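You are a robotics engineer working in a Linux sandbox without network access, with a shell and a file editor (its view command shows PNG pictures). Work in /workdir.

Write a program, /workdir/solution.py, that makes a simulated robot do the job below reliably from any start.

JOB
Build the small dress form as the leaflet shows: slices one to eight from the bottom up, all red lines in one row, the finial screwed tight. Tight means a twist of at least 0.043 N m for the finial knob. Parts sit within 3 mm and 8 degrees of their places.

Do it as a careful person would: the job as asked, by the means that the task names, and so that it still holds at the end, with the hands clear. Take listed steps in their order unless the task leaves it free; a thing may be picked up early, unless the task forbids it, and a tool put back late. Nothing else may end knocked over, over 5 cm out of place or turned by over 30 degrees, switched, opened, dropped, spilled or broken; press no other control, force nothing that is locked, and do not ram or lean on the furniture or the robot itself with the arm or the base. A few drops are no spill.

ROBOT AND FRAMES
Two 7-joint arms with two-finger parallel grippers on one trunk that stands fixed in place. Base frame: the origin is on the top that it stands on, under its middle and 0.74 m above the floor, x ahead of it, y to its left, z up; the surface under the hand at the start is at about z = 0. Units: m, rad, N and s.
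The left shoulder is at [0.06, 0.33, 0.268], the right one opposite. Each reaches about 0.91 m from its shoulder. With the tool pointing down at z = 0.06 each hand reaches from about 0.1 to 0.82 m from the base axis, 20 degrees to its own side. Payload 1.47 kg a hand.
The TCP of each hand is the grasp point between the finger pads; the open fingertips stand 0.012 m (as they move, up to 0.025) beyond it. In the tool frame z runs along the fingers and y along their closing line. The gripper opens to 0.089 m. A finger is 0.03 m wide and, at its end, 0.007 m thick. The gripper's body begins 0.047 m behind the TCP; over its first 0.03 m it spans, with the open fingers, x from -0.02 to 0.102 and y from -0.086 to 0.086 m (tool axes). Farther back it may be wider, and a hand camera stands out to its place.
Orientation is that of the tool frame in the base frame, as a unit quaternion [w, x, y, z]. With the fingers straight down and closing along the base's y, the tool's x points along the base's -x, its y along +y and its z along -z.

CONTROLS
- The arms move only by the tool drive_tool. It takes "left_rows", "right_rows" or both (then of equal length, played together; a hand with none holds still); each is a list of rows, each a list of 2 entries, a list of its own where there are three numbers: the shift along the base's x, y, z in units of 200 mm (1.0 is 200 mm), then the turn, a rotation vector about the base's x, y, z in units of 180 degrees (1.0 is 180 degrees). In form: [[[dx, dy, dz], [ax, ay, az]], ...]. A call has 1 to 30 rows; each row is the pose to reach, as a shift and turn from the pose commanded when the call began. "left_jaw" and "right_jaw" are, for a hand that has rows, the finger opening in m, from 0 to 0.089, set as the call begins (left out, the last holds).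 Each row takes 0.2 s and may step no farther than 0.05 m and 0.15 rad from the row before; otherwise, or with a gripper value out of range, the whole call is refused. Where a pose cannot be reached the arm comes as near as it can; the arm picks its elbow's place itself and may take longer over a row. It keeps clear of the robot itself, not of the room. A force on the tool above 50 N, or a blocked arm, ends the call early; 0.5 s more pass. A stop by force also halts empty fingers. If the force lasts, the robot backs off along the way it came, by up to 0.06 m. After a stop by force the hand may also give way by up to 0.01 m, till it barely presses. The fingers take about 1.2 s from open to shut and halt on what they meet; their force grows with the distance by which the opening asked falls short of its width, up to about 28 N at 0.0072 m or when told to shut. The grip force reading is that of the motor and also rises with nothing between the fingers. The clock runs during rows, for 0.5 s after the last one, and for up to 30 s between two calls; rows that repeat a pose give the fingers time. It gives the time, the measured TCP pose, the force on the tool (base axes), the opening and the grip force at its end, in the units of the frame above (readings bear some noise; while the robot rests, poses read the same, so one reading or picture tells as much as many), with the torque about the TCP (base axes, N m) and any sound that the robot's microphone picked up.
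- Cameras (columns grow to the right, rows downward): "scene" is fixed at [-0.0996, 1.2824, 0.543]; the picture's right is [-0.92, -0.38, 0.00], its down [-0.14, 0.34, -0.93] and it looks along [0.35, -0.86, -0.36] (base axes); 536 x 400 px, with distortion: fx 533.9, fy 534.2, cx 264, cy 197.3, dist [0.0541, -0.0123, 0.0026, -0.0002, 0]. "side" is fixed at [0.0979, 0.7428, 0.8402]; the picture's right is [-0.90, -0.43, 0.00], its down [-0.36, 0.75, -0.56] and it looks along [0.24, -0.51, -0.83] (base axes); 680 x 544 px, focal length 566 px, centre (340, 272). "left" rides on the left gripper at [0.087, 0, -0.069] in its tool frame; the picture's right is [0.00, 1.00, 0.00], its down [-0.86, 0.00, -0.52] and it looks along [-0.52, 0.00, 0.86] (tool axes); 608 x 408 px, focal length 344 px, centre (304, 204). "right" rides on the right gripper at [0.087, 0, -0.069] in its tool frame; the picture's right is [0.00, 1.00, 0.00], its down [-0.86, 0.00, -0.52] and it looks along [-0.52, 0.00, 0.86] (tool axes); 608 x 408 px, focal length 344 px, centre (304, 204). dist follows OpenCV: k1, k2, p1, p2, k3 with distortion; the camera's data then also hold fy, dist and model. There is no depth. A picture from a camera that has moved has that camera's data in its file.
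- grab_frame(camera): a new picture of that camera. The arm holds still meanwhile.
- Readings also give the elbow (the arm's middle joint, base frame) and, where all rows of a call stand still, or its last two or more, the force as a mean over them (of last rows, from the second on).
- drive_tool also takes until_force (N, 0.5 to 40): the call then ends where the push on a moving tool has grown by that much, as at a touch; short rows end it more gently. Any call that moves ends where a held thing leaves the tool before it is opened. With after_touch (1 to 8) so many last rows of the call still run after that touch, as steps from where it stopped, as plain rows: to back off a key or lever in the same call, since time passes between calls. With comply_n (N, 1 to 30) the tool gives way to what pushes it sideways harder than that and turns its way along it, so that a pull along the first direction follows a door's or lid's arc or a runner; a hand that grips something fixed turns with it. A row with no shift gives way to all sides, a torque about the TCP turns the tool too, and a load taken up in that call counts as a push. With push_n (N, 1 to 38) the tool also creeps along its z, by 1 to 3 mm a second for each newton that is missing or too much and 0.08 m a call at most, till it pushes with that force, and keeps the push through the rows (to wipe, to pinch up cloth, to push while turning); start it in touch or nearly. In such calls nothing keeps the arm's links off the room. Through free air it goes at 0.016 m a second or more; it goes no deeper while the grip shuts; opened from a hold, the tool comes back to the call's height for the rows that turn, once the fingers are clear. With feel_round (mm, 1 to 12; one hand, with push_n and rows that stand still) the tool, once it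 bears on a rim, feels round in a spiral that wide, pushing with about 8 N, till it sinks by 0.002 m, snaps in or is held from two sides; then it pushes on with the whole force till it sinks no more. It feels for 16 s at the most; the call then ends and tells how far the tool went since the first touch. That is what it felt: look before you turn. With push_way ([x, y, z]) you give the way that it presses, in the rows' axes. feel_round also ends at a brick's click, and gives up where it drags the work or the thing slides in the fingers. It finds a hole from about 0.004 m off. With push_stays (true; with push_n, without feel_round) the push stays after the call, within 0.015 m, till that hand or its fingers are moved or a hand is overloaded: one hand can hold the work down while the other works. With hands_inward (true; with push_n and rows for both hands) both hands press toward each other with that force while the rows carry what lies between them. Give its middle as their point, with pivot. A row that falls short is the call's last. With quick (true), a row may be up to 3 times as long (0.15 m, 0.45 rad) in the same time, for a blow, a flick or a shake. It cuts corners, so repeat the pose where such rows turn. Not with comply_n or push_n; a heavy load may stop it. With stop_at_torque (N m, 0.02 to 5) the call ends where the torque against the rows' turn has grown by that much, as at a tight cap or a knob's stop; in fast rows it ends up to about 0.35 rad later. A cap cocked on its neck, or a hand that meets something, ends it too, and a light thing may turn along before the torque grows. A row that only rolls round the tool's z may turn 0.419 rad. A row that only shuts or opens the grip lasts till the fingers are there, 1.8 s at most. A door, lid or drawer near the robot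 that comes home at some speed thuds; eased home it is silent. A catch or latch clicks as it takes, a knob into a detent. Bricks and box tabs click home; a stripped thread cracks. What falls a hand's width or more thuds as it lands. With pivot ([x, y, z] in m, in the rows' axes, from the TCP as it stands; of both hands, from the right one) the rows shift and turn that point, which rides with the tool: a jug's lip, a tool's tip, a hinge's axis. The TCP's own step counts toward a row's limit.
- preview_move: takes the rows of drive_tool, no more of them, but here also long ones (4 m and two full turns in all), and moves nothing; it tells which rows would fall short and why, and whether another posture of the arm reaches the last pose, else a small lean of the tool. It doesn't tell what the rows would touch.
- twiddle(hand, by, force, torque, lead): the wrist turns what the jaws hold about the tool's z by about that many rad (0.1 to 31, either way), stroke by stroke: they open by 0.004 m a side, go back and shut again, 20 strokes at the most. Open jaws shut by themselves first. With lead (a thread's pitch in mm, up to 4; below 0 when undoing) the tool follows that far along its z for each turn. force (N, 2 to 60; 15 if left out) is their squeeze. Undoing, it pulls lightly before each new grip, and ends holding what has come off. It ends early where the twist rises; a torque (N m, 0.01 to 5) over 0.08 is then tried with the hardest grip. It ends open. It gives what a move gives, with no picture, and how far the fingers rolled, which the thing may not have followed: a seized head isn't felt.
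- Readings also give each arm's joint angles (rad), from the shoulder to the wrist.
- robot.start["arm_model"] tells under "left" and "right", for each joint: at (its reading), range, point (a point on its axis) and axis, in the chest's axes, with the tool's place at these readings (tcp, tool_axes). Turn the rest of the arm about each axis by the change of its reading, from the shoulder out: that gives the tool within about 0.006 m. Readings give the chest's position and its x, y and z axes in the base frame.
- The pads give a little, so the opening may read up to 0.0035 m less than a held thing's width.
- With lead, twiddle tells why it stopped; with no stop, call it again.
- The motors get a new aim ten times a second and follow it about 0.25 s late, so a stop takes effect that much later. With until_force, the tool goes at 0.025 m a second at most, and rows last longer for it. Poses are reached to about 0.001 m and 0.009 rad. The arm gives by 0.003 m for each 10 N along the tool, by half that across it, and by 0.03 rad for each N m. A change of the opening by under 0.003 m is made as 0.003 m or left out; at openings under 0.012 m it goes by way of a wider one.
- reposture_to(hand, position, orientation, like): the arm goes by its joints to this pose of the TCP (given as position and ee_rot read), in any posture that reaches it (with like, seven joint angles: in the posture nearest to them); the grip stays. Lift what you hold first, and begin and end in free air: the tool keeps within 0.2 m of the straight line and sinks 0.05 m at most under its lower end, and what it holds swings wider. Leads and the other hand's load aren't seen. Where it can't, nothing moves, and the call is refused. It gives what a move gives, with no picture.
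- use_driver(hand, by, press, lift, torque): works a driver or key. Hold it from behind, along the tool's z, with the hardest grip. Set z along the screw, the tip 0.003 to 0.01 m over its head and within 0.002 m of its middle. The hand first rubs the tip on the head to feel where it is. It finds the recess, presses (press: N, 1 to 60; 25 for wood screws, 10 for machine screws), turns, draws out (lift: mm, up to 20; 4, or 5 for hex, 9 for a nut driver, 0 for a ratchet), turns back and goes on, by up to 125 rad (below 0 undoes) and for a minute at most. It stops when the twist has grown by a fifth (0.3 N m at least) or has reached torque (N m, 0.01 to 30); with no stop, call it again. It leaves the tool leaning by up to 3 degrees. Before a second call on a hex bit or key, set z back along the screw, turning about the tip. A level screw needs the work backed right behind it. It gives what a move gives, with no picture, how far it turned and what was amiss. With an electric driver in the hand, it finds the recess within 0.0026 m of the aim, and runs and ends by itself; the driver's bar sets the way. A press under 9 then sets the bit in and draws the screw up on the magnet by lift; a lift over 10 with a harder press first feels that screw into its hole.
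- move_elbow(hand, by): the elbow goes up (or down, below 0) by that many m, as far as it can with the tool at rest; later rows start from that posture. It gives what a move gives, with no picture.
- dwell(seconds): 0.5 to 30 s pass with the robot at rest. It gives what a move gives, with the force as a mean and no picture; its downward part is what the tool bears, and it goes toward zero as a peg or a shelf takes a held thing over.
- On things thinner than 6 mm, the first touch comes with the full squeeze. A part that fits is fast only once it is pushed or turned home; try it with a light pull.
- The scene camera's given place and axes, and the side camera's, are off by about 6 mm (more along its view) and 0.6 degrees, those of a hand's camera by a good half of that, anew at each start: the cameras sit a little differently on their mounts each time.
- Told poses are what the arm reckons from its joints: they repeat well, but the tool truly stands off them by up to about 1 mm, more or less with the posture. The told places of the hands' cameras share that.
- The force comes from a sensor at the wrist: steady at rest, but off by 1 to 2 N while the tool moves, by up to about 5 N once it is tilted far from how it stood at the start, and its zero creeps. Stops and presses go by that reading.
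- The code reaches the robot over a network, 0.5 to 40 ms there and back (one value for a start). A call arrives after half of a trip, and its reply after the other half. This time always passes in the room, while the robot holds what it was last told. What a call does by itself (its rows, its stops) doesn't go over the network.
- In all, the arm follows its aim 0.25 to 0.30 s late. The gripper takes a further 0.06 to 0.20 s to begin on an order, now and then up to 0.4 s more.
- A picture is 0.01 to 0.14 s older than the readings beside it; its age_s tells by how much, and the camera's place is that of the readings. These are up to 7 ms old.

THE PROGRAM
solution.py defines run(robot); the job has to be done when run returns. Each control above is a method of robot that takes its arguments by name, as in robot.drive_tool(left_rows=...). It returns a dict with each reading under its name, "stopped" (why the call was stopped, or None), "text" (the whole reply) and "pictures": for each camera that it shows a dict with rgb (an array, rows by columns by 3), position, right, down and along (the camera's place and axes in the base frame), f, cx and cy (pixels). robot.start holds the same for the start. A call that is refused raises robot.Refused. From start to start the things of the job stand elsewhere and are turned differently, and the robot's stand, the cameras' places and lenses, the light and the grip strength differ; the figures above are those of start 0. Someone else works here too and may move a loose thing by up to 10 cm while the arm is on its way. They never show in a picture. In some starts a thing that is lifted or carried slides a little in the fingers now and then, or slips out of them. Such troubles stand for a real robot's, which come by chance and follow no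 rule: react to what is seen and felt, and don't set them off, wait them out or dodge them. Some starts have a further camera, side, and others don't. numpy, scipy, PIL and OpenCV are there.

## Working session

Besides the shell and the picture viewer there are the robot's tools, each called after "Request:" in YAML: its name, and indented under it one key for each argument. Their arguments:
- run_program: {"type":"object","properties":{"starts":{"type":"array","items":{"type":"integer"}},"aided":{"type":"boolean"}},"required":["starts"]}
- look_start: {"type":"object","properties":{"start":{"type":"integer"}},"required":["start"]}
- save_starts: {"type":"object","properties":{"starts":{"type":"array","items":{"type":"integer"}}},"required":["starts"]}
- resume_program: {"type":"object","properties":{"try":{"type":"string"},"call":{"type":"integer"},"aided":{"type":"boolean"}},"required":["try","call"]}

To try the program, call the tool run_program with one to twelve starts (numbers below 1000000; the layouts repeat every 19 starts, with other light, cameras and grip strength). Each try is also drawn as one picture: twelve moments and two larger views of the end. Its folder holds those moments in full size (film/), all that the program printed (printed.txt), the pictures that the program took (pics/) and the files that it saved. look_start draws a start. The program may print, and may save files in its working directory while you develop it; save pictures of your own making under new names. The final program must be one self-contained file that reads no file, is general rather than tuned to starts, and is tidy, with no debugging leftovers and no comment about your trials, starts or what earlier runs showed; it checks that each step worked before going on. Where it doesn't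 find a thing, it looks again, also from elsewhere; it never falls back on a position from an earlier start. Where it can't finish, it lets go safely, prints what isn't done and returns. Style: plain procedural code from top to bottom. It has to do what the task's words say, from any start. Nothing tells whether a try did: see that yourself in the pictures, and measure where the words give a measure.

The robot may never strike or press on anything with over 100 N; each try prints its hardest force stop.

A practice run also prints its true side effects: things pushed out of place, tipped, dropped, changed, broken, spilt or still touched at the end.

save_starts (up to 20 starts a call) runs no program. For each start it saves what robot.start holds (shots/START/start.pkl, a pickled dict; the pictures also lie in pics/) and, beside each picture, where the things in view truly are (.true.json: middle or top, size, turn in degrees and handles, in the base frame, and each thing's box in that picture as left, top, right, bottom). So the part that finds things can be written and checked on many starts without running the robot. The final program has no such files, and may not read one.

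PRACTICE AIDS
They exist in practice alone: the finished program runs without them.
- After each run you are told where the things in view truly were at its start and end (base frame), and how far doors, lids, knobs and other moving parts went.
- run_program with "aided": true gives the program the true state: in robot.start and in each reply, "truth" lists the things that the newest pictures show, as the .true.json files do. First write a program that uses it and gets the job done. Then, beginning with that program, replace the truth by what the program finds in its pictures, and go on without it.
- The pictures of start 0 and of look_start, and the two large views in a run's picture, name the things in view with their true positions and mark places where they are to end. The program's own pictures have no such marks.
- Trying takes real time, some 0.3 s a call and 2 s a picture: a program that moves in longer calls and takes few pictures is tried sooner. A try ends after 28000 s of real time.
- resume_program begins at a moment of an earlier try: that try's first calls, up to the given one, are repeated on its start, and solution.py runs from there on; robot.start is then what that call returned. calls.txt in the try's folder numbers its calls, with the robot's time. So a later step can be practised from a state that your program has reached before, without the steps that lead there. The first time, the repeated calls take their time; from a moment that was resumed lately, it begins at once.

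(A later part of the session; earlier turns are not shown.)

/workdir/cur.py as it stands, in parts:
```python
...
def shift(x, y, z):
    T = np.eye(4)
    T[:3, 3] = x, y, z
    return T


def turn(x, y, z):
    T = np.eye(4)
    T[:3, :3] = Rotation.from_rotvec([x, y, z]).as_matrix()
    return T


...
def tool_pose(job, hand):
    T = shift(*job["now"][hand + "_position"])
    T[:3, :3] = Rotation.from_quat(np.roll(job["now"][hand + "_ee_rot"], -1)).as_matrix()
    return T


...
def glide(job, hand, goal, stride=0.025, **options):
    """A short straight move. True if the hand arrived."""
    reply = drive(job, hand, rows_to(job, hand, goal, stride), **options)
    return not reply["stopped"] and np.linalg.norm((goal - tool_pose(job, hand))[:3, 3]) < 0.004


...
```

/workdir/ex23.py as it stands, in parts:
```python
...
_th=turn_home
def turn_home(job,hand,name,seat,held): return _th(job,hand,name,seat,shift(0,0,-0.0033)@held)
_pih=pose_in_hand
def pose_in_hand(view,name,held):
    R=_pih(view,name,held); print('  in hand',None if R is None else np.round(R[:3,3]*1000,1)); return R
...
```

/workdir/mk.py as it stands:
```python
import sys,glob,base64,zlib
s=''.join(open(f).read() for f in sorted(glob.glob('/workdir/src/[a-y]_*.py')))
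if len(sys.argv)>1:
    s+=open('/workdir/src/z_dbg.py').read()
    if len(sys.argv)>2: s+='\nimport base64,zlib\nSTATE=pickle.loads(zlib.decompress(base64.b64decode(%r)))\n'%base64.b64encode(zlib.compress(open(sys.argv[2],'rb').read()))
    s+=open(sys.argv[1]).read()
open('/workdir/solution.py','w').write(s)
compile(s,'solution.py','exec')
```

Request:
resume_program:
  try: "062_start189"
  call: 621

```text
start 189: the program ran to its end; ended at 1133 s after 126 calls; force stops 0; side effects: none; picture: runs/066_start189/film.png
truly, at the start (base frame, m): dress form foot middle [0.363, -0.001, 0.015], turned -178.0 degrees; turned stem middle [0.198, -0.158, 0.018], turned 79.0 degrees; oval plate middle [0.272, 0.173, 0.016], turned -90.0 degrees; thigh slice middle [0.371, -0.163, 0.019], turned -82.0 degrees; hip slice middle [0.445, 0.297, 0.019], turned -97.0 degrees; high hip slice middle [0.465, -0.281, 0.019], turned -77.0 degrees; waist slice middle [0.356, 0.173, 0.019], turned -93.0 degrees; midriff slice middle [0.374, -0.288, 0.019], turned -80.0 degrees; bust slice middle [0.154, 0.229, 0.013], turned 8.0 degrees; chest slice middle [0.45, -0.158, 0.019], turned -84.0 degrees; shoulder slice middle [0.356, 0.297, 0.019], turned -82.0 degrees; neck block middle [0.438, 0.143, 0.018], turned -178.0 degrees; finial knob middle [0.296, -0.34, 0.017], turned 19.0 degrees; stem tray middle [0.373, -0.225, 0.005], turned -86.0 degrees; dress form leaflet middle [0.632, 0.035, 0.133], turned -91.0 degrees; slice tray middle [0.357, 0.235, 0.005], turned -90.0 degrees
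truly, at the end (base frame, m): dress form foot middle [0.363, -0.001, 0.015], turned -178.0 degrees; turned stem middle [0.363, -0.001, 0.036], turned 93.0 degrees; oval plate middle [0.363, -0.002, 0.056], turned -177.0 degrees; thigh slice middle [0.363, -0.003, 0.071], turned -177.0 degrees; hip slice middle [0.363, -0.003, 0.089], turned -176.0 degrees; high hip slice middle [0.363, -0.002, 0.107], turned -176.0 degrees; waist slice middle [0.363, 0.0, 0.124], turned -177.0 degrees; midriff slice middle [0.362, 0.002, 0.142], turned -176.0 degrees; bust slice middle [0.362, 0.004, 0.16], turned -176.0 degrees; chest slice middle [0.362, 0.003, 0.178], turned -178.0 degrees; shoulder slice middle [0.362, 0.0, 0.196], turned -179.0 degrees; neck block middle [0.362, -0.001, 0.213], turned 91.0 degrees; finial knob middle [0.362, -0.001, 0.228], turned 116.0 degrees; yellow t-shirt middle [0.341, 0.557, 0.032], its own corners (two of the hem, then the upper outer ends) [[0.337, 0.636, 0.001], [0.345, 0.564, 0.001], [0.243, 0.508, 0.001], [0.418, 0.612, 0.001]], the middle of its top edge [0.318, 0.473, 0.005], 20% lying open; slice tray middle [0.357, 0.235, 0.005], turned -90.0 degrees; stem tray middle [0.373, -0.225, 0.005], turned -86.0 degrees
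0.0367 [0.4382 0.1426 0.1032]
#325 t794 examine True
#330 t809 grasp False
#341 t822 examine True
#349 t842 grasp True
  in hand [ 0.4 -0.4 30.6]
  in hand [ 0.5 -0.4 30.5]
   ! 357 t854 drive_tool stopped in row 19 (left hand): the force on the tool changed by as much as was asked
#357 t854 lower 0.0023
  in hand [ 1.4 -0.4 29.7]
#360 t856 set_on True
#373 t871 examine True
#381 t891 grasp True
  in hand [ 7.1 -0.1 29.4]
  in hand [ 6.7 -0.  30.1]
   ! 389 t902 drive_tool stopped in row 12 (right hand): the force on the tool changed by as much as was asked
#389 t902 lower 0.0063
#394 t906 set_on True
#402 t917 measure_torso True
#404 t923 steady True
  finial (array([ 1.1, -0.7,  5.7]), np.float64(-3.5))
   ! 409 t950 twiddle fingers rolled: 6.283|strokes: 3
   ! 411 t975 twiddle fingers rolled: 6.283|strokes: 3
   ! 412 t981 drive_tool left hand out of reach, approached as far as the arm can: row 19 (row 19: joint 1, 7 at its end (1 is at the shoulder); short by 0.001 m and 0.105 rad)
   ! 413 t1018 twiddle fingers rolled: 6.283|strokes: 4
   ! 415 t1043 twiddle fingers rolled: 6.283|strokes: 3
   ! 417 t1067 twiddle fingers rolled: 6.283|strokes: 3
   ! 419 t1092 twiddle fingers rolled: 6.283|strokes: 3
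   ! 421 t1112 twiddle fingers rolled: 0.82|strokes: 2|stopped: the twist at the wrist rose to the torque asked for
#425 t1116 screw_down True
  finial (array([ 2.1, -1. ,  1.3]), np.float64(-4.7))
  finial (array([ 1. , -0.2,  1.7]), np.float64(-2.5))
  finial (array([0.2, 0.2, 1.2]), np.float64(-1.0))
#435 t1125 centre_form True
#439 t1131 measure_torso True
True True True True True
```

```bash
cd /workdir && python3 - <<'E'
s=open('ex23.py').read()
s=s.replace("def turn_home(job,hand,name,seat,held): return _th(job,hand,name,seat,shift(0,0,-0.0033)@held)","""def turn_home(job,hand,name,seat,held):
    r=_th(job,hand,name,seat,held)
    glide(job,hand,shift(0,0,0.001)@tool_pose(job,hand)@turn(0,0,0.4)); return r""")
open('ex24.py','w').write(s)
E
python3 mk.py ex24.py runs/065_start189/st_neckblock.pkl
```

```text
(no output)
```

Request:
resume_program:
  try: "062_start189"
  call: 621

```text
start 189: the program ran to its end; ended at 1260 s after 215 calls; force stops 0; side effects: none; picture: runs/067_start189/film.png
truly, at the start (base frame, m): dress form foot middle [0.363, -0.001, 0.015], turned -178.0 degrees; turned stem middle [0.198, -0.158, 0.018], turned 79.0 degrees; oval plate middle [0.272, 0.173, 0.016], turned -90.0 degrees; thigh slice middle [0.371, -0.163, 0.019], turned -82.0 degrees; hip slice middle [0.445, 0.297, 0.019], turned -97.0 degrees; high hip slice middle [0.465, -0.281, 0.019], turned -77.0 degrees; waist slice middle [0.356, 0.173, 0.019], turned -93.0 degrees; midriff slice middle [0.374, -0.288, 0.019], turned -80.0 degrees; bust slice middle [0.154, 0.229, 0.013], turned 8.0 degrees; chest slice middle [0.45, -0.158, 0.019], turned -84.0 degrees; shoulder slice middle [0.356, 0.297, 0.019], turned -82.0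 degrees; neck block middle [0.438, 0.143, 0.018], turned -178.0 degrees; finial knob middle [0.296, -0.34, 0.017], turned 19.0 degrees; stem tray middle [0.373, -0.225, 0.005], turned -86.0 degrees; dress form leaflet middle [0.632, 0.035, 0.133], turned -91.0 degrees; slice tray middle [0.357, 0.235, 0.005], turned -90.0 degrees
truly, at the end (base frame, m): dress form foot middle [0.363, -0.001, 0.015], turned -178.0 degrees; turned stem middle [0.363, -0.001, 0.036], turned 93.0 degrees; oval plate middle [0.363, -0.002, 0.056], turned -180.0 degrees; thigh slice middle [0.363, -0.004, 0.071], turned 180.0 degrees; hip slice middle [0.363, -0.004, 0.089], turned 179.0 degrees; high hip slice middle [0.364, -0.003, 0.107], turned 178.0 degrees; waist slice middle [0.364, -0.002, 0.124], turned 178.0 degrees; midriff slice middle [0.364, 0.001, 0.142], turned -180.0 degrees; bust slice middle [0.363, 0.003, 0.16], turned -178.0 degrees; chest slice middle [0.363, 0.002, 0.178], turned -179.0 degrees; shoulder slice middle [0.363, -0.002, 0.196], turned 180.0 degrees; neck block middle [0.364, -0.002, 0.213], turned 1.0 degrees; finial knob middle [0.364, -0.002, 0.228], turned 129.0 degrees; yellow t-shirt middle [0.341, 0.557, 0.032], its own corners (two of the hem, then the upper outer ends) [[0.337, 0.636, 0.001], [0.345, 0.564, 0.001], [0.243, 0.508, 0.001], [0.418, 0.612, 0.001]], the middle of its top edge [0.318, 0.473, 0.005], 20% lying open; slice tray middle [0.357, 0.235, 0.005], turned -90.0 degrees; stem tray middle [0.373, -0.225, 0.005], turned -86.0 degrees
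e on the tool changed by as much as was asked
#382 t884 lower 0.0062
   ! 385 t888 drive_tool stopped in row 9 (left hand): the force on the tool changed by as much as was asked
#385 t888 lower 0.0059
   ! 388 t892 drive_tool stopped in row 11 (left hand): the force on the tool changed by as much as was asked
#388 t892 lower 0.0057
   ! 391 t896 drive_tool stopped in row 10 (left hand): the force on the tool changed by as much as was asked
#391 t896 lower 0.0058
   ! 394 t900 drive_tool stopped in row 11 (left hand): the force on the tool changed by as much as was asked
#394 t900 lower 0.0048
#397 t905 lower -0.0011
#400 t908 set_on True
#413 t922 examine True
#421 t942 grasp True
  in hand [ 7.8  0.  29.5]
  in hand [ 7.8  0.  29.8]
   ! 431 t954 drive_tool stopped in row 12 (right hand): the force on the tool changed by as much as was asked
#431 t954 lower 0.0061
#436 t958 set_on True
#444 t968 measure_torso True
#446 t974 steady True
  finial (array([ 1.1, -1.2,  3.2]), np.float64(-16.7))
   ! 451 t1001 twiddle fingers rolled: 6.283|strokes: 3
   ! 452 t1007 drive_tool left hand out of reach, approached as far as the arm can: row 19 (row 19: joint 1, 7 at its end (1 is at the shoulder); short by 0.001 m and 0.105 rad)
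   ! 453 t1044 twiddle fingers rolled: 6.283|strokes: 4
   ! 455 t1069 twiddle fingers rolled: 6.283|strokes: 3
   ! 457 t1093 twiddle fingers rolled: 6.283|strokes: 3
   ! 459 t1118 twiddle fingers rolled: 6.283|strokes: 3
   ! 461 t1143 twiddle fingers rolled: 6.283|strokes: 3
   ! 463 t1163 twiddle fingers rolled: 0.646|strokes: 2|stopped: the twist at the wrist rose to the torque asked for
#467 t1168 screw_down True
  finial (array([ 1.7, -0.4,  1.3]), np.float64(-16.6))
  finial (array([ 0.5, -0.3,  0.5]), np.float64(-14.5))
  finial (array([ 0.1, -0.1,  0.4]), np.float64(-12.6))
  finial (array([-0.3, -0.1,  0.6]), np.float64(-10.1))
#481 t1181 centre_form True
#494 t1200 find_form True
#499 t1207 measure_torso True
#501 t1213 steady True
  finial (array([-0.3, -0.7,  0.4]), np.float64(-10.2))
   ! 506 t1234 twiddle fingers rolled: 0.297|strokes: 2|stopped: the twist at the wrist rose to the torque asked for
#510 t1239 screw_down True
  finial (array([-0.3, -0.3, -0.1]), np.float64(-10.4))
  finial (array([-0.5, -0.1, -0.3]), np.float64(-8.2))
  finial (array([ 0.2, -0.9, -0. ]), np.float64(-5.3))
  finial (array([ 0.6, -1. , -0.5]), np.float64(-3.0))
#524 t1252 centre_form True
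#528 t1257 measure_torso True
True True True True True
```

```bash
cd /workdir && python3 mk.py && cp -r src old/src_068 && cp solution.py old/solution_068.py && awk 'length>120' solution.py | head; grep -c "pickle\|truth\|imwrite\|traced" solution.py; python3 -m pyflakes solution.py 2>&1 | head; sed -n 8,22p solution.py; ps aux --sort=-%cpu | head -4 | cut -c1-150
```

```text
0
python3.13: No module named pyflakes
import cv2
import numpy as np
from scipy.spatial.distance import cdist
from scipy.spatial.transform import Rotation

HANDS = ("left", "right")
UP = np.array([0.0, 0.0, 1.0])
OPEN = 0.089
TRAY = 0.006    # height of a tray's floor
WALL = 0.675    # how far the wall may stand to the right of the work
SKEWS = np.radians([0, -5, 5, -10, 10, -15, 15, -20, 20])    # how a part may be turned from what is expected
TWIST = 0.07    # N m; the finial is tight from 0.043 on


# ---------------------------------------------------------------- poses (4 x 4 matrices)
USER       PID %CPU %MEM    VSZ   RSS TTY      STAT START   TIME COMMAND
root         1  0.4  0.3  67272 14656 ?        S<Ll Dec24   5:45 /process_api --firecracker-init --addr 0.0.0.0:2024 --max-ws-buffer-size 32768 --bloc
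root      3415  0.4  0.0      0     0 ?        I    00:01   4:10 [kdamond.0]
```

Request:
run_program:
  starts: [199,200,201,202,203,204,205,206,207,208,209,210]

```text
start 199: the program ran to its end; ended at 787 s after 461 calls; force stops 0; side effects: none; picture: runs/068_start199/film.png
truly, at the start (base frame, m): dress form foot middle [0.276, 0.216, 0.015], turned -70.0 degrees; turned stem middle [0.023, 0.085, 0.018], turned 32.0 degrees; oval plate middle [0.172, 0.373, 0.016], turned -90.0 degrees; thigh slice middle [0.272, 0.037, 0.019], turned -87.0 degrees; hip slice middle [0.346, 0.455, 0.019], turned 87.0 degrees; high hip slice middle [0.355, -0.089, 0.019], turned -82.0 degrees; waist slice middle [0.256, 0.373, 0.019], turned -93.0 degrees; midriff slice middle [0.248, -0.053, 0.019], turned 4.0 degrees; bust slice middle [0.053, 0.489, 0.013], turned -168.0 degrees; chest slice middle [0.352, 0.035, 0.019], turned -89.0 degrees; shoulder slice middle [0.217, 0.497, 0.019], turned 119.0 degrees; neck block middle [0.314, 0.373, 0.018], turned -3.0 degrees; finial knob middle [0.283, -0.137, 0.017], turned 131.0 degrees; dress form leaflet middle [0.521, 0.21, 0.133], turned -90.0 degrees; stem tray middle [0.269, -0.026, 0.005], turned -91.0 degrees; yellow t-shirt middle [0.241, 0.757, 0.032], its own corners (two of the hem, then the upper outer ends) [[0.237, 0.836, 0.001], [0.245, 0.764, 0.001], [0.143, 0.708, 0.001], [0.318, 0.812, 0.001]], the middle of its top edge [0.218, 0.673, 0.005], 20% lying open
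truly, at the end (base frame, m): dress form foot middle [0.276, 0.216, 0.015], turned -70.0 degrees; turned stem middle [0.276, 0.216, 0.036], turned 110.0 degrees; oval plate middle [0.277, 0.216, 0.056], turned -69.0 degrees; thigh slice middle [0.278, 0.217, 0.071], turned -69.0 degrees; hip slice middle [0.278, 0.217, 0.089], turned -69.0 degrees; high hip slice middle [0.278, 0.216, 0.107], turned -69.0 degrees; waist slice middle [0.276, 0.215, 0.124], turned -69.0 degrees; midriff slice middle [0.274, 0.214, 0.142], turned -69.0 degrees; bust slice middle [0.272, 0.213, 0.16], turned -68.0 degrees; chest slice middle [0.272, 0.213, 0.178], turned -68.0 degrees; shoulder slice middle [0.275, 0.215, 0.196], turned -70.0 degrees; neck block middle [0.276, 0.215, 0.213], turned -68.0 degrees; finial knob middle [0.276, 0.215, 0.228], turned -150.0 degrees; yellow t-shirt middle [0.241, 0.757, 0.032], its own corners (two of the hem, then the upper outer ends) [[0.237, 0.836, 0.001], [0.245, 0.764, 0.001], [0.143, 0.708, 0.001], [0.318, 0.812, 0.001]], the middle of its top edge [0.218, 0.673, 0.005], 20% lying open; slice tray middle [0.257, 0.435, 0.005], turned -90.0 degrees; stem tray middle [0.269, -0.026, 0.005], turned -91.0 degrees
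The dress form is built and its finial is tight.

start 200: the program ran to its end; ended at 768 s after 450 calls; force stops 0; side effects: none; picture: runs/068_start200/film.png
truly, at the start (base frame, m): dress form foot middle [0.388, 0.009, 0.015], turned -155.0 degrees; turned stem middle [0.142, -0.106, 0.018], turned -132.0 degrees; oval plate middle [0.272, 0.173, 0.016], turned -90.0 degrees; thigh slice middle [0.359, -0.153, 0.019], turned -86.0 degrees; hip slice middle [0.445, 0.297, 0.019], turned -97.0 degrees; high hip slice middle [0.444, -0.277, 0.019], turned -81.0 degrees; waist slice middle [0.356, 0.173, 0.019], turned -93.0 degrees; midriff slice middle [0.267, -0.267, 0.019], turned -15.0 degrees; bust slice middle [0.12, 0.216, 0.013], turned -103.0 degrees; chest slice middle [0.438, -0.153, 0.019], turned -88.0 degrees; shoulder slice middle [0.306, 0.279, 0.019], turned -148.0 degrees; neck block middle [0.41, 0.165, 0.018], turned 20.0 degrees; finial knob middle [0.233, -0.367, 0.011], turned 163.0 degrees; dress form leaflet middle [0.618, 0.026, 0.133], turned -86.0 degrees; stem tray middle [0.357, -0.215, 0.005], turned -90.0 degrees; slice tray middle [0.357, 0.235, 0.005], turned -90.0 degrees
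truly, at the end (base frame, m): dress form foot middle [0.388, 0.009, 0.015], turned -155.0 degrees; turned stem middle [0.388, 0.009, 0.036], turned -155.0 degrees; oval plate middle [0.389, 0.008, 0.056], turned -154.0 degrees; thigh slice middle [0.389, 0.006, 0.071], turned -154.0 degrees; hip slice middle [0.389, 0.006, 0.089], turned -154.0 degrees; high hip slice middle [0.389, 0.007, 0.107], turned -155.0 degrees; waist slice middle [0.388, 0.008, 0.124], turned -154.0 degrees; midriff slice middle [0.387, 0.011, 0.142], turned -154.0 degrees; bust slice middle [0.386, 0.013, 0.16], turned -154.0 degrees; chest slice middle [0.386, 0.013, 0.178], turned -154.0 degrees; shoulder slice middle [0.387, 0.009, 0.196], turned -156.0 degrees; neck block middle [0.388, 0.008, 0.213], turned -65.0 degrees; finial knob middle [0.388, 0.008, 0.228], turned -170.0 degrees; yellow t-shirt middle [0.341, 0.557, 0.032], its own corners (two of the hem, then the upper outer ends) [[0.337, 0.636, 0.001], [0.345, 0.564, 0.001], [0.243, 0.508, 0.001], [0.418, 0.612, 0.001]], the middle of its top edge [0.318, 0.473, 0.005], 20% lying open; slice tray middle [0.357, 0.235, 0.005], turned -90.0 degrees; stem tray middle [0.357, -0.215, 0.005], turned -90.0 degrees
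The dress form is built and its finial is tight.

start 201: the program ran to its end; ended at 731 s after 415 calls; force stops 0; side effects: none; picture: runs/068_start201/film.png
truly, at the start (base frame, m): dress form foot middle [0.33, 0.102, 0.015], turned -100.0 degrees; turned stem middle [0.255, -0.055, 0.024], turned -90.0 degrees; oval plate middle [0.272, 0.273, 0.016], turned -90.0 degrees; thigh slice middle [0.34, -0.082, 0.019], turned -104.0 degrees; hip slice middle [0.445, 0.397, 0.019], turned -97.0 degrees; high hip slice middle [0.429, -0.179, 0.019], turned -81.0 degrees; waist slice middle [0.356, 0.273, 0.019], turned -93.0 degrees; midriff slice middle [0.338, -0.179, 0.019], turned -84.0 degrees; bust slice middle [0.183, 0.389, 0.013], turned -20.0 degrees; chest slice middle [0.423, -0.055, 0.019], turned -88.0 degrees; shoulder slice middle [0.356, 0.397, 0.019], turned -82.0 degrees; neck block middle [0.43, 0.279, 0.018], turned 66.0 degrees; finial knob middle [0.23, -0.165, 0.017], turned -117.0 degrees; slice tray middle [0.357, 0.335, 0.005], turned -90.0 degrees; dress form leaflet middle [0.618, 0.129, 0.133], turned -92.0 degrees; stem tray middle [0.341, -0.117, 0.005], turned -90.0 degrees
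truly, at the end (base frame, m): dress form foot middle [0.33, 0.102, 0.015], turned -100.0 degrees; turned stem middle [0.331, 0.102, 0.036], turned -101.0 degrees; oval plate middle [0.332, 0.102, 0.056], turned -101.0 degrees; thigh slice middle [0.333, 0.102, 0.071], turned -101.0 degrees; hip slice middle [0.333, 0.102, 0.089], turned -101.0 degrees; high hip slice middle [0.332, 0.102, 0.107], turned -100.0 degrees; waist slice middle [0.331, 0.102, 0.124], turned -100.0 degrees; midriff slice middle [0.328, 0.102, 0.142], turned -100.0 degrees; bust slice middle [0.326, 0.103, 0.16], turned -100.0 degrees; chest slice middle [0.326, 0.103, 0.178], turned -100.0 degrees; shoulder slice middle [0.33, 0.103, 0.196], turned -102.0 degrees; neck block middle [0.331, 0.103, 0.213], turned -10.0 degrees; finial knob middle [0.331, 0.103, 0.228], turned -66.0 degrees; yellow t-shirt middle [0.341, 0.657, 0.032], its own corners (two of the hem, then the upper outer ends) [[0.337, 0.736, 0.001], [0.345, 0.664, 0.001], [0.243, 0.608, 0.001], [0.418, 0.712, 0.001]], the middle of its top edge [0.318, 0.573, 0.005], 20% lying open; slice tray middle [0.357, 0.335, 0.005], turned -90.0 degrees; stem tray middle [0.341, -0.117, 0.005], turned -90.0 degrees
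The dress form is built and its finial is tight.

start 202: the program ran to its end; ended at 752 s after 437 calls; force stops 0; side effects: none; picture: runs/068_start202/film.png
truly, at the start (base frame, m): dress form foot middle [0.351, 0.104, 0.015], turned -163.0 degrees; turned stem middle [0.138, -0.04, 0.018], turned -145.0 degrees; oval plate middle [0.272, 0.273, 0.016], turned -90.0 degrees; thigh slice middle [0.282, -0.101, 0.019], turned -74.0 degrees; hip slice middle [0.445, 0.397, 0.019], turned -97.0 degrees; high hip slice middle [0.444, -0.177, 0.019], turned -81.0 degrees; waist slice middle [0.361, 0.249, 0.019], turned -25.0 degrees; midriff slice middle [0.354, -0.209, 0.019], turned -152.0 degrees; bust slice middle [0.266, 0.398, 0.019], turned -99.0 degrees; chest slice middle [0.438, -0.053, 0.019], turned -88.0 degrees; shoulder slice middle [0.356, 0.397, 0.019], turned -82.0 degrees; neck block middle [0.442, 0.307, 0.018], turned -44.0 degrees; finial knob middle [0.436, -0.264, 0.011], turned 54.0 degrees; stem tray middle [0.357, -0.115, 0.005], turned -90.0 degrees; dress form leaflet middle [0.616, 0.085, 0.133], turned -87.0 degrees; slice tray middle [0.357, 0.335, 0.005], turned -90.0 degrees
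truly, at the end (base frame, m): dress form foot middle [0.351, 0.104, 0.015], turned -163.0 degrees; turned stem middle [0.351, 0.104, 0.036], turned -162.0 degrees; oval plate middle [0.351, 0.103, 0.056], turned -161.0 degrees; thigh slice middle [0.352, 0.102, 0.071], turned -161.0 degrees; hip slice middle [0.352, 0.102, 0.089], turned -161.0 degrees; high hip slice middle [0.352, 0.103, 0.107], turned -161.0 degrees; waist slice middle [0.351, 0.105, 0.124], turned -161.0 degrees; midriff slice middle [0.35, 0.107, 0.142], turned -161.0 degrees; bust slice middle [0.349, 0.108, 0.16], turned -160.0 degrees; chest slice middle [0.349, 0.107, 0.178], turned -162.0 degrees; shoulder slice middle [0.35, 0.104, 0.196], turned -163.0 degrees; neck block middle [0.35, 0.103, 0.213], turned -73.0 degrees; finial knob middle [0.35, 0.103, 0.228], turned 73.0 degrees; yellow t-shirt middle [0.341, 0.657, 0.032], its own corners (two of the hem, then the upper outer ends) [[0.337, 0.736, 0.001], [0.345, 0.664, 0.001], [0.243, 0.608, 0.001], [0.418, 0.712, 0.001]], the middle of its top edge [0.318, 0.573, 0.005], 20% lying open; slice tray middle [0.357, 0.335, 0.005], turned -90.0 degrees; stem tray middle [0.357, -0.115, 0.005], turned -90.0 degrees
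The dress form is built and its finial is tight.

start 203: the program ran to its end; ended at 711 s after 422 calls; force stops 0; side effects: none; picture: runs/068_start203/film.png
truly, at the start (base frame, m): dress form foot middle [0.351, 0.014, 0.015], turned -15.0 degrees; turned stem middle [0.145, -0.104, 0.018], turned 161.0 degrees; oval plate middle [0.266, 0.173, 0.016], turned -88.0 degrees; thigh slice middle [0.376, -0.184, 0.019], turned -91.0 degrees; hip slice middle [0.436, 0.301, 0.019], turned -95.0 degrees; high hip slice middle [0.449, -0.283, 0.019], turned 161.0 degrees; waist slice middle [0.37, 0.166, 0.019], turned 170.0 degrees; midriff slice middle [0.343, -0.279, 0.019], turned 115.0 degrees; bust slice middle [0.184, 0.286, 0.013], turned 74.0 degrees; chest slice middle [0.455, -0.192, 0.019], turned -93.0 degrees; shoulder slice middle [0.347, 0.299, 0.019], turned -80.0 degrees; neck block middle [0.437, 0.178, 0.018], turned -89.0 degrees; finial knob middle [0.278, -0.232, 0.017], turned 123.0 degrees; stem tray middle [0.368, -0.246, 0.005], turned -95.0 degrees; slice tray middle [0.35, 0.237, 0.005], turned -89.0 degrees; dress form leaflet middle [0.626, 0.009, 0.133], turned -90.0 degrees
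truly, at the end (base frame, m): dress form foot middle [0.351, 0.014, 0.015], turned -15.0 degrees; turned stem middle [0.351, 0.014, 0.036], turned 165.0 degrees; oval plate middle [0.351, 0.016, 0.056], turned -15.0 degrees; thigh slice middle [0.352, 0.017, 0.071], turned -15.0 degrees; hip slice middle [0.352, 0.017, 0.089], turned -15.0 degrees; high hip slice middle [0.352, 0.016, 0.107], turned -15.0 degrees; waist slice middle [0.352, 0.015, 0.124], turned -15.0 degrees; midriff slice middle [0.351, 0.012, 0.142], turned -14.0 degrees; bust slice middle [0.351, 0.01, 0.16], turned -14.0 degrees; chest slice middle [0.35, 0.01, 0.178], turned -14.0 degrees; shoulder slice middle [0.351, 0.013, 0.196], turned -16.0 degrees; neck block middle [0.351, 0.014, 0.213], turned -105.0 degrees; finial knob middle [0.351, 0.014, 0.228], turned 167.0 degrees; yellow t-shirt middle [0.341, 0.557, 0.032], its own corners (two of the hem, then the upper outer ends) [[0.337, 0.636, 0.001], [0.345, 0.564, 0.001], [0.243, 0.508, 0.001], [0.418, 0.612, 0.001]], the middle of its top edge [0.318, 0.473, 0.005], 20% lying open; stem tray middle [0.368, -0.246, 0.005], turned -95.0 degrees; slice tray middle [0.35, 0.237, 0.005], turned -89.0 degrees
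The left hand has lost hold of: slice 6
The dress form is built and its finial is tight.

start 204: the program ran to its end; ended at 833 s after 489 calls; force stops 0; side effects: none; picture: runs/068_start204/film.png
truly, at the start (base frame, m): dress form foot middle [0.254, 0.015, 0.015], turned 24.0 degrees; turned stem middle [0.054, -0.158, 0.018], turned -131.0 degrees; oval plate middle [0.172, 0.173, 0.016], turned -90.0 degrees; thigh slice middle [0.277, -0.164, 0.019], turned -89.0 degrees; hip slice middle [0.345, 0.297, 0.019], turned -97.0 degrees; high hip slice middle [0.357, -0.292, 0.019], turned -84.0 degrees; waist slice middle [0.242, 0.148, 0.019], turned -90.0 degrees; midriff slice middle [0.267, -0.288, 0.019], turned -87.0 degrees; bust slice middle [0.068, 0.197, 0.013], turned 18.0 degrees; chest slice middle [0.357, -0.168, 0.019], turned -91.0 degrees; shoulder slice middle [0.2, 0.29, 0.019], turned -142.0 degrees; neck block middle [0.315, 0.182, 0.018], turned 114.0 degrees; finial knob middle [0.168, -0.203, 0.017], turned -51.0 degrees; dress form leaflet middle [0.529, -0.001, 0.133], turned -89.0 degrees; slice tray middle [0.257, 0.235, 0.005], turned -90.0 degrees; stem tray middle [0.273, -0.226, 0.005], turned -93.0 degrees
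truly, at the end (base frame, m): dress form foot middle [0.254, 0.015, 0.015], turned 24.0 degrees; turned stem middle [0.254, 0.015, 0.036], turned 114.0 degrees; oval plate middle [0.254, 0.016, 0.056], turned 25.0 degrees; thigh slice middle [0.253, 0.017, 0.071], turned 24.0 degrees; hip slice middle [0.253, 0.017, 0.089], turned 24.0 degrees; high hip slice middle [0.253, 0.016, 0.107], turned 23.0 degrees; waist slice middle [0.254, 0.014, 0.124], turned 23.0 degrees; midriff slice middle [0.255, 0.012, 0.142], turned 24.0 degrees; bust slice middle [0.256, 0.01, 0.16], turned 25.0 degrees; chest slice middle [0.255, 0.01, 0.178], turned 24.0 degrees; shoulder slice middle [0.253, 0.014, 0.196], turned 22.0 degrees; neck block middle [0.253, 0.014, 0.213], turned 23.0 degrees; finial knob middle [0.253, 0.014, 0.228], turned -54.0 degrees; yellow t-shirt middle [0.241, 0.557, 0.032], its own corners (two of the hem, then the upper outer ends) [[0.237, 0.636, 0.001], [0.245, 0.564, 0.001], [0.143, 0.508, 0.001], [0.318, 0.612, 0.001]], the middle of its top edge [0.218, 0.473, 0.005], 20% lying open; stem tray middle [0.273, -0.226, 0.005], turned -93.0 degrees; slice tray middle [0.257, 0.235, 0.005], turned -90.0 degrees
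The dress form is built and its finial is tight.

start 205: the program ran to its end; ended at 813 s after 479 calls; force stops 0; side effects: none; picture: runs/068_start205/film.png
truly, at the start (base frame, m): dress form foot middle [0.345, 0.114, 0.015], turned 8.0 degrees; turned stem middle [0.271, -0.053, 0.024], turned -90.0 degrees; oval plate middle [0.272, 0.273, 0.016], turned -90.0 degrees; thigh slice middle [0.359, -0.053, 0.019], turned -86.0 degrees; hip slice middle [0.445, 0.397, 0.019], turned -97.0 degrees; high hip slice middle [0.338, -0.145, 0.019], turned -15.0 degrees; waist slice middle [0.353, 0.248, 0.019], turned 176.0 degrees; midriff slice middle [0.248, -0.268, 0.013], turned 174.0 degrees; bust slice middle [0.285, 0.428, 0.019], turned 178.0 degrees; chest slice middle [0.458, -0.141, 0.019], turned 96.0 degrees; shoulder slice middle [0.144, 0.44, 0.013], turned -126.0 degrees; neck block middle [0.414, 0.282, 0.018], turned 89.0 degrees; finial knob middle [0.314, -0.269, 0.011], turned -121.0 degrees; stem tray middle [0.357, -0.115, 0.005], turned -90.0 degrees; dress form leaflet middle [0.625, 0.07, 0.133], turned -89.0 degrees; slice tray middle [0.357, 0.335, 0.005], turned -90.0 degrees
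truly, at the end (base frame, m): dress form foot middle [0.345, 0.114, 0.015], turned 8.0 degrees; turned stem middle [0.345, 0.114, 0.036], turned -81.0 degrees; oval plate middle [0.345, 0.115, 0.056], turned 10.0 degrees; thigh slice middle [0.344, 0.116, 0.071], turned 10.0 degrees; hip slice middle [0.344, 0.116, 0.089], turned 9.0 degrees; high hip slice middle [0.344, 0.115, 0.107], turned 10.0 degrees; waist slice middle [0.344, 0.113, 0.124], turned 9.0 degrees; midriff slice middle [0.344, 0.111, 0.142], turned 9.0 degrees; bust slice middle [0.344, 0.109, 0.16], turned 9.0 degrees; chest slice middle [0.344, 0.109, 0.178], turned 7.0 degrees; shoulder slice middle [0.343, 0.113, 0.196], turned 6.0 degrees; neck block middle [0.343, 0.114, 0.213], turned 6.0 degrees; finial knob middle [0.343, 0.113, 0.228], turned -144.0 degrees; yellow t-shirt middle [0.341, 0.657, 0.032], its own corners (two of the hem, then the upper outer ends) [[0.337, 0.736, 0.001], [0.345, 0.664, 0.001], [0.243, 0.608, 0.001], [0.418, 0.712, 0.001]], the middle of its top edge [0.318, 0.573, 0.005], 20% lying open; stem tray middle [0.357, -0.115, 0.005], turned -90.0 degrees; slice tray middle [0.357, 0.335, 0.005], turned -90.0 degrees
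The dress form is built and its finial is tight.

start 206: the program ran to its end; ended at 811 s after 473 calls; force stops 0; side effects: none; picture: runs/068_start206/film.png
truly, at the start (base frame, m): dress form foot middle [0.316, 0.217, 0.015], turned -69.0 degrees; turned stem middle [0.127, 0.042, 0.018], turned 119.0 degrees; oval plate middle [0.272, 0.373, 0.016], turned -90.0 degrees; thigh slice middle [0.359, 0.047, 0.019], turned -86.0 degrees; hip slice middle [0.445, 0.497, 0.019], turned -97.0 degrees; high hip slice middle [0.265, -0.068, 0.019], turned -40.0 degrees; waist slice middle [0.356, 0.373, 0.019], turned -93.0 degrees; midriff slice middle [0.354, -0.077, 0.019], turned -84.0 degrees; bust slice middle [0.146, 0.455, 0.013], turned 78.0 degrees; chest slice middle [0.45, -0.012, 0.019], turned 119.0 degrees; shoulder slice middle [0.356, 0.497, 0.019], turned -82.0 degrees; neck block middle [0.443, 0.373, 0.018], turned -90.0 degrees; finial knob middle [0.326, -0.159, 0.011], turned -170.0 degrees; stem tray middle [0.357, -0.015, 0.005], turned -90.0 degrees; dress form leaflet middle [0.617, 0.224, 0.133], turned -91.0 degrees; slice tray middle [0.357, 0.435, 0.005], turned -90.0 degrees
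truly, at the end (base frame, m): dress form foot middle [0.263, 0.204, 0.015], turned -70.0 degrees; turned stem middle [0.263, 0.204, 0.036], turned 110.0 degrees; oval plate middle [0.264, 0.204, 0.056], turned -70.0 degrees; thigh slice middle [0.265, 0.205, 0.071], turned -70.0 degrees; hip slice middle [0.265, 0.205, 0.089], turned -70.0 degrees; high hip slice middle [0.265, 0.205, 0.107], turned -70.0 degrees; waist slice middle [0.263, 0.204, 0.124], turned -70.0 degrees; midriff slice middle [0.26, 0.203, 0.142], turned -69.0 degrees; bust slice middle [0.258, 0.202, 0.16], turned -69.0 degrees; chest slice middle [0.258, 0.203, 0.178], turned -69.0 degrees; shoulder slice middle [0.261, 0.204, 0.196], turned -70.0 degrees; neck block middle [0.262, 0.205, 0.213], turned -159.0 degrees; finial knob middle [0.262, 0.205, 0.228], turned -178.0 degrees; yellow t-shirt middle [0.341, 0.757, 0.032], its own corners (two of the hem, then the upper outer ends) [[0.337, 0.836, 0.001], [0.345, 0.764, 0.001], [0.243, 0.708, 0.001], [0.418, 0.812, 0.001]], the middle of its top edge [0.318, 0.673, 0.005], 20% lying open; slice tray middle [0.357, 0.435, 0.005], turned -90.0 degrees; stem tray middle [0.357, -0.015, 0.005], turned -90.0 degrees
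The right hand has lost hold of: slice 1
The dress form is built and its finial is tight.

start 207: the program ran to its end; ended at 783 s after 469 calls; force stops 0; side effects: none; picture: runs/068_start207/film.png
truly, at the start (base frame, m): dress form foot middle [0.334, 0.168, 0.015], turned 106.0 degrees; turned stem middle [0.201, -0.003, 0.024], turned -89.0 degrees; oval plate middle [0.222, 0.323, 0.016], turned -90.0 degrees; thigh slice middle [0.284, -0.01, 0.019], turned 2.0 degrees; hip slice middle [0.395, 0.447, 0.019], turned -97.0 degrees; high hip slice middle [0.339, -0.15, 0.019], turned 104.0 degrees; waist slice middle [0.31, 0.295, 0.019], turned -108.0 degrees; midriff slice middle [0.208, -0.149, 0.019], turned 59.0 degrees; bust slice middle [0.106, 0.463, 0.013], turned -31.0 degrees; chest slice middle [0.368, -0.002, 0.019], turned -87.0 degrees; shoulder slice middle [0.307, 0.463, 0.019], turned -87.0 degrees; neck block middle [0.399, 0.341, 0.018], turned 7.0 degrees; finial knob middle [0.2, -0.066, 0.017], turned 149.0 degrees; dress form leaflet middle [0.566, 0.169, 0.133], turned -90.0 degrees; slice tray middle [0.307, 0.385, 0.005], turned -90.0 degrees; stem tray middle [0.288, -0.065, 0.005], turned -89.0 degrees
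truly, at the end (base frame, m): dress form foot middle [0.334, 0.168, 0.015], turned 106.0 degrees; turned stem middle [0.333, 0.168, 0.036], turned -74.0 degrees; oval plate middle [0.333, 0.168, 0.056], turned 106.0 degrees; thigh slice middle [0.332, 0.167, 0.071], turned 106.0 degrees; hip slice middle [0.332, 0.167, 0.089], turned 107.0 degrees; high hip slice middle [0.332, 0.167, 0.107], turned 107.0 degrees; waist slice middle [0.333, 0.168, 0.124], turned 107.0 degrees; midriff slice middle [0.336, 0.169, 0.142], turned 108.0 degrees; bust slice middle [0.338, 0.17, 0.16], turned 108.0 degrees; chest slice middle [0.338, 0.17, 0.178], turned 108.0 degrees; shoulder slice middle [0.334, 0.169, 0.196], turned 107.0 degrees; neck block middle [0.333, 0.169, 0.213], turned -71.0 degrees; finial knob middle [0.333, 0.169, 0.228], turned 170.0 degrees; yellow t-shirt middle [0.291, 0.707, 0.032], its own corners (two of the hem, then the upper outer ends) [[0.287, 0.786, 0.001], [0.295, 0.714, 0.001], [0.193, 0.658, 0.001], [0.368, 0.762, 0.001]], the middle of its top edge [0.268, 0.623, 0.005], 20% lying open; stem tray middle [0.288, -0.065, 0.005], turned -89.0 degrees; slice tray middle [0.307, 0.385, 0.005], turned -90.0 degrees
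The left hand has lost hold of: slice 6
The dress form is built and its finial is tight.

start 208: the program ran to its end; ended at 728 s after 433 calls; force stops 0; side effects: none; picture: runs/068_start208/film.png
truly, at the start (base frame, m): dress form foot middle [0.363, -0.001, 0.015], turned -178.0 degrees; turned stem middle [0.198, -0.158, 0.018], turned 79.0 degrees; oval plate middle [0.272, 0.173, 0.016], turned -90.0 degrees; thigh slice middle [0.371, -0.163, 0.019], turned -82.0 degrees; hip slice middle [0.445, 0.297, 0.019], turned -97.0 degrees; high hip slice middle [0.465, -0.281, 0.019], turned -77.0 degrees; waist slice middle [0.356, 0.173, 0.019], turned -93.0 degrees; midriff slice middle [0.374, -0.288, 0.019], turned -80.0 degrees; bust slice middle [0.154, 0.229, 0.013], turned 8.0 degrees; chest slice middle [0.45, -0.158, 0.019], turned -84.0 degrees; shoulder slice middle [0.356, 0.297, 0.019], turned -82.0 degrees; neck block middle [0.438, 0.143, 0.018], turned -178.0 degrees; finial knob middle [0.296, -0.34, 0.017], turned 19.0 degrees; dress form leaflet middle [0.632, 0.035, 0.133], turned -91.0 degrees; stem tray middle [0.373, -0.225, 0.005], turned -86.0 degrees; slice tray middle [0.357, 0.235, 0.005], turned -90.0 degrees
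truly, at the end (base frame, m): dress form foot middle [0.363, -0.001, 0.015], turned -178.0 degrees; turned stem middle [0.363, -0.001, 0.036], turned 93.0 degrees; oval plate middle [0.363, -0.002, 0.056], turned -176.0 degrees; thigh slice middle [0.363, -0.003, 0.071], turned -176.0 degrees; hip slice middle [0.363, -0.003, 0.089], turned -176.0 degrees; high hip slice middle [0.363, -0.002, 0.107], turned -176.0 degrees; waist slice middle [0.363, 0.0, 0.124], turned -176.0 degrees; midriff slice middle [0.362, 0.003, 0.142], turned -176.0 degrees; bust slice middle [0.362, 0.005, 0.16], turned -175.0 degrees; chest slice middle [0.362, 0.004, 0.178], turned -176.0 degrees; shoulder slice middle [0.362, 0.0, 0.196], turned -178.0 degrees; neck block middle [0.362, -0.001, 0.213], turned -177.0 degrees; finial knob middle [0.362, -0.001, 0.228], turned 114.0 degrees; yellow t-shirt middle [0.341, 0.557, 0.032], its own corners (two of the hem, then the upper outer ends) [[0.337, 0.636, 0.001], [0.345, 0.564, 0.001], [0.243, 0.508, 0.001], [0.418, 0.612, 0.001]], the middle of its top edge [0.318, 0.473, 0.005], 20% lying open; slice tray middle [0.357, 0.235, 0.005], turned -90.0 degrees; stem tray middle [0.373, -0.225, 0.005], turned -86.0 degrees
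The dress form is built and its finial is tight.

start 209: the program ran to its end; ended at 953 s after 649 calls; force stops 0; side effects: none; picture: runs/068_start209/film.png
truly, at the start (base frame, m): dress form foot middle [0.338, 0.162, 0.015], turned 110.0 degrees; turned stem middle [0.237, 0.002, 0.024], turned -93.0 degrees; oval plate middle [0.222, 0.323, 0.016], turned -90.0 degrees; thigh slice middle [0.325, -0.001, 0.019], turned -89.0 degrees; hip slice middle [0.395, 0.447, 0.019], turned -97.0 degrees; high hip slice middle [0.405, -0.129, 0.019], turned -84.0 degrees; waist slice middle [0.32, 0.321, 0.019], turned 41.0 degrees; midriff slice middle [0.301, -0.222, 0.013], turned 136.0 degrees; bust slice middle [0.216, 0.448, 0.019], turned -99.0 degrees; chest slice middle [0.404, -0.005, 0.019], turned -91.0 degrees; shoulder slice middle [0.079, 0.458, 0.013], turned -35.0 degrees; neck block middle [0.327, 0.462, 0.018], turned -56.0 degrees; finial knob middle [0.216, -0.173, 0.017], turned -119.0 degrees; dress form leaflet middle [0.581, 0.117, 0.133], turned -89.0 degrees; stem tray middle [0.32, -0.063, 0.005], turned -93.0 degrees; slice tray middle [0.307, 0.385, 0.005], turned -90.0 degrees
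truly, at the end (base frame, m): dress form foot middle [0.338, 0.162, 0.015], turned 110.0 degrees; turned stem middle [0.338, 0.162, 0.036], turned -70.0 degrees; oval plate middle [0.338, 0.161, 0.056], turned 110.0 degrees; thigh slice middle [0.337, 0.161, 0.071], turned 110.0 degrees; hip slice middle [0.336, 0.161, 0.089], turned 110.0 degrees; high hip slice middle [0.337, 0.161, 0.107], turned 110.0 degrees; waist slice middle [0.339, 0.162, 0.125], turned 110.0 degrees; midriff slice middle [0.342, 0.163, 0.142], turned 110.0 degrees; bust slice middle [0.343, 0.163, 0.16], turned 110.0 degrees; chest slice middle [0.343, 0.163, 0.178], turned 109.0 degrees; shoulder slice middle [0.282, 0.238, 0.015], turned 173.0 degrees; neck block middle [0.327, 0.462, 0.018], turned -56.0 degrees; finial knob middle [0.216, -0.173, 0.017], turned -119.0 degrees; yellow t-shirt middle [0.291, 0.707, 0.032], its own corners (two of the hem, then the upper outer ends) [[0.287, 0.786, 0.001], [0.295, 0.714, 0.001], [0.193, 0.658, 0.001], [0.368, 0.762, 0.001]], the middle of its top edge [0.268, 0.623, 0.005], 20% lying open; stem tray middle [0.32, -0.063, 0.005], turned -93.0 degrees; slice tray middle [0.307, 0.385, 0.005], turned -90.0 degrees
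The right hand has lost hold of: slice 7
The left hand has lost hold of: slice 8
The left hand has lost hold of: slice 8
Not done: these parts are not on the form: slice 8, neck block, finial

start 210: the program ran to its end; ended at 660 s after 378 calls; force stops 0; side effects: none; picture: runs/068_start210/film.png
truly, at the start (base frame, m): dress form foot middle [0.283, -0.095, 0.015], turned -95.0 degrees; turned stem middle [0.262, -0.252, 0.024], turned -98.0 degrees; oval plate middle [0.272, 0.073, 0.016], turned -90.0 degrees; thigh slice middle [0.349, -0.263, 0.019], turned -94.0 degrees; hip slice middle [0.445, 0.197, 0.019], turned -97.0 degrees; high hip slice middle [0.419, -0.38, 0.019], turned 68.0 degrees; waist slice middle [0.356, 0.073, 0.019], turned -93.0 degrees; midriff slice middle [0.328, -0.386, 0.019], turned -92.0 degrees; bust slice middle [0.136, 0.175, 0.013], turned 75.0 degrees; chest slice middle [0.428, -0.274, 0.019], turned -96.0 degrees; shoulder slice middle [0.335, 0.17, 0.019], turned 158.0 degrees; neck block middle [0.414, 0.09, 0.018], turned 126.0 degrees; finial knob middle [0.276, -0.352, 0.017], turned 174.0 degrees; dress form leaflet middle [0.616, -0.065, 0.133], turned -89.0 degrees; stem tray middle [0.339, -0.325, 0.005], turned -98.0 degrees; slice tray middle [0.357, 0.135, 0.005], turned -90.0 degrees
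truly, at the end (base frame, m): dress form foot middle [0.283, -0.095, 0.015], turned -95.0 degrees; turned stem middle [0.283, -0.095, 0.036], turned -95.0 degrees; oval plate middle [0.284, -0.095, 0.056], turned -94.0 degrees; thigh slice middle [0.286, -0.095, 0.071], turned -94.0 degrees; hip slice middle [0.285, -0.095, 0.089], turned -94.0 degrees; high hip slice middle [0.285, -0.095, 0.107], turned -94.0 degrees; waist slice middle [0.283, -0.095, 0.124], turned -95.0 degrees; midriff slice middle [0.28, -0.095, 0.142], turned -95.0 degrees; bust slice middle [0.279, -0.095, 0.16], turned -95.0 degrees; chest slice middle [0.279, -0.095, 0.178], turned -95.0 degrees; shoulder slice middle [0.283, -0.095, 0.196], turned -96.0 degrees; neck block middle [0.283, -0.096, 0.213], turned 85.0 degrees; finial knob middle [0.283, -0.096, 0.228], turned 171.0 degrees; yellow t-shirt middle [0.341, 0.457, 0.032], its own corners (two of the hem, then the upper outer ends) [[0.337, 0.536, 0.001], [0.345, 0.464, 0.001], [0.243, 0.408, 0.001], [0.418, 0.512, 0.001]], the middle of its top edge [0.318, 0.373, 0.005], 20% lying open; stem tray middle [0.339, -0.325, 0.005], turned -98.0 degrees; slice tray middle [0.357, 0.135, 0.005], turned -90.0 degrees
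The dress form is built and its finial is tight.
```

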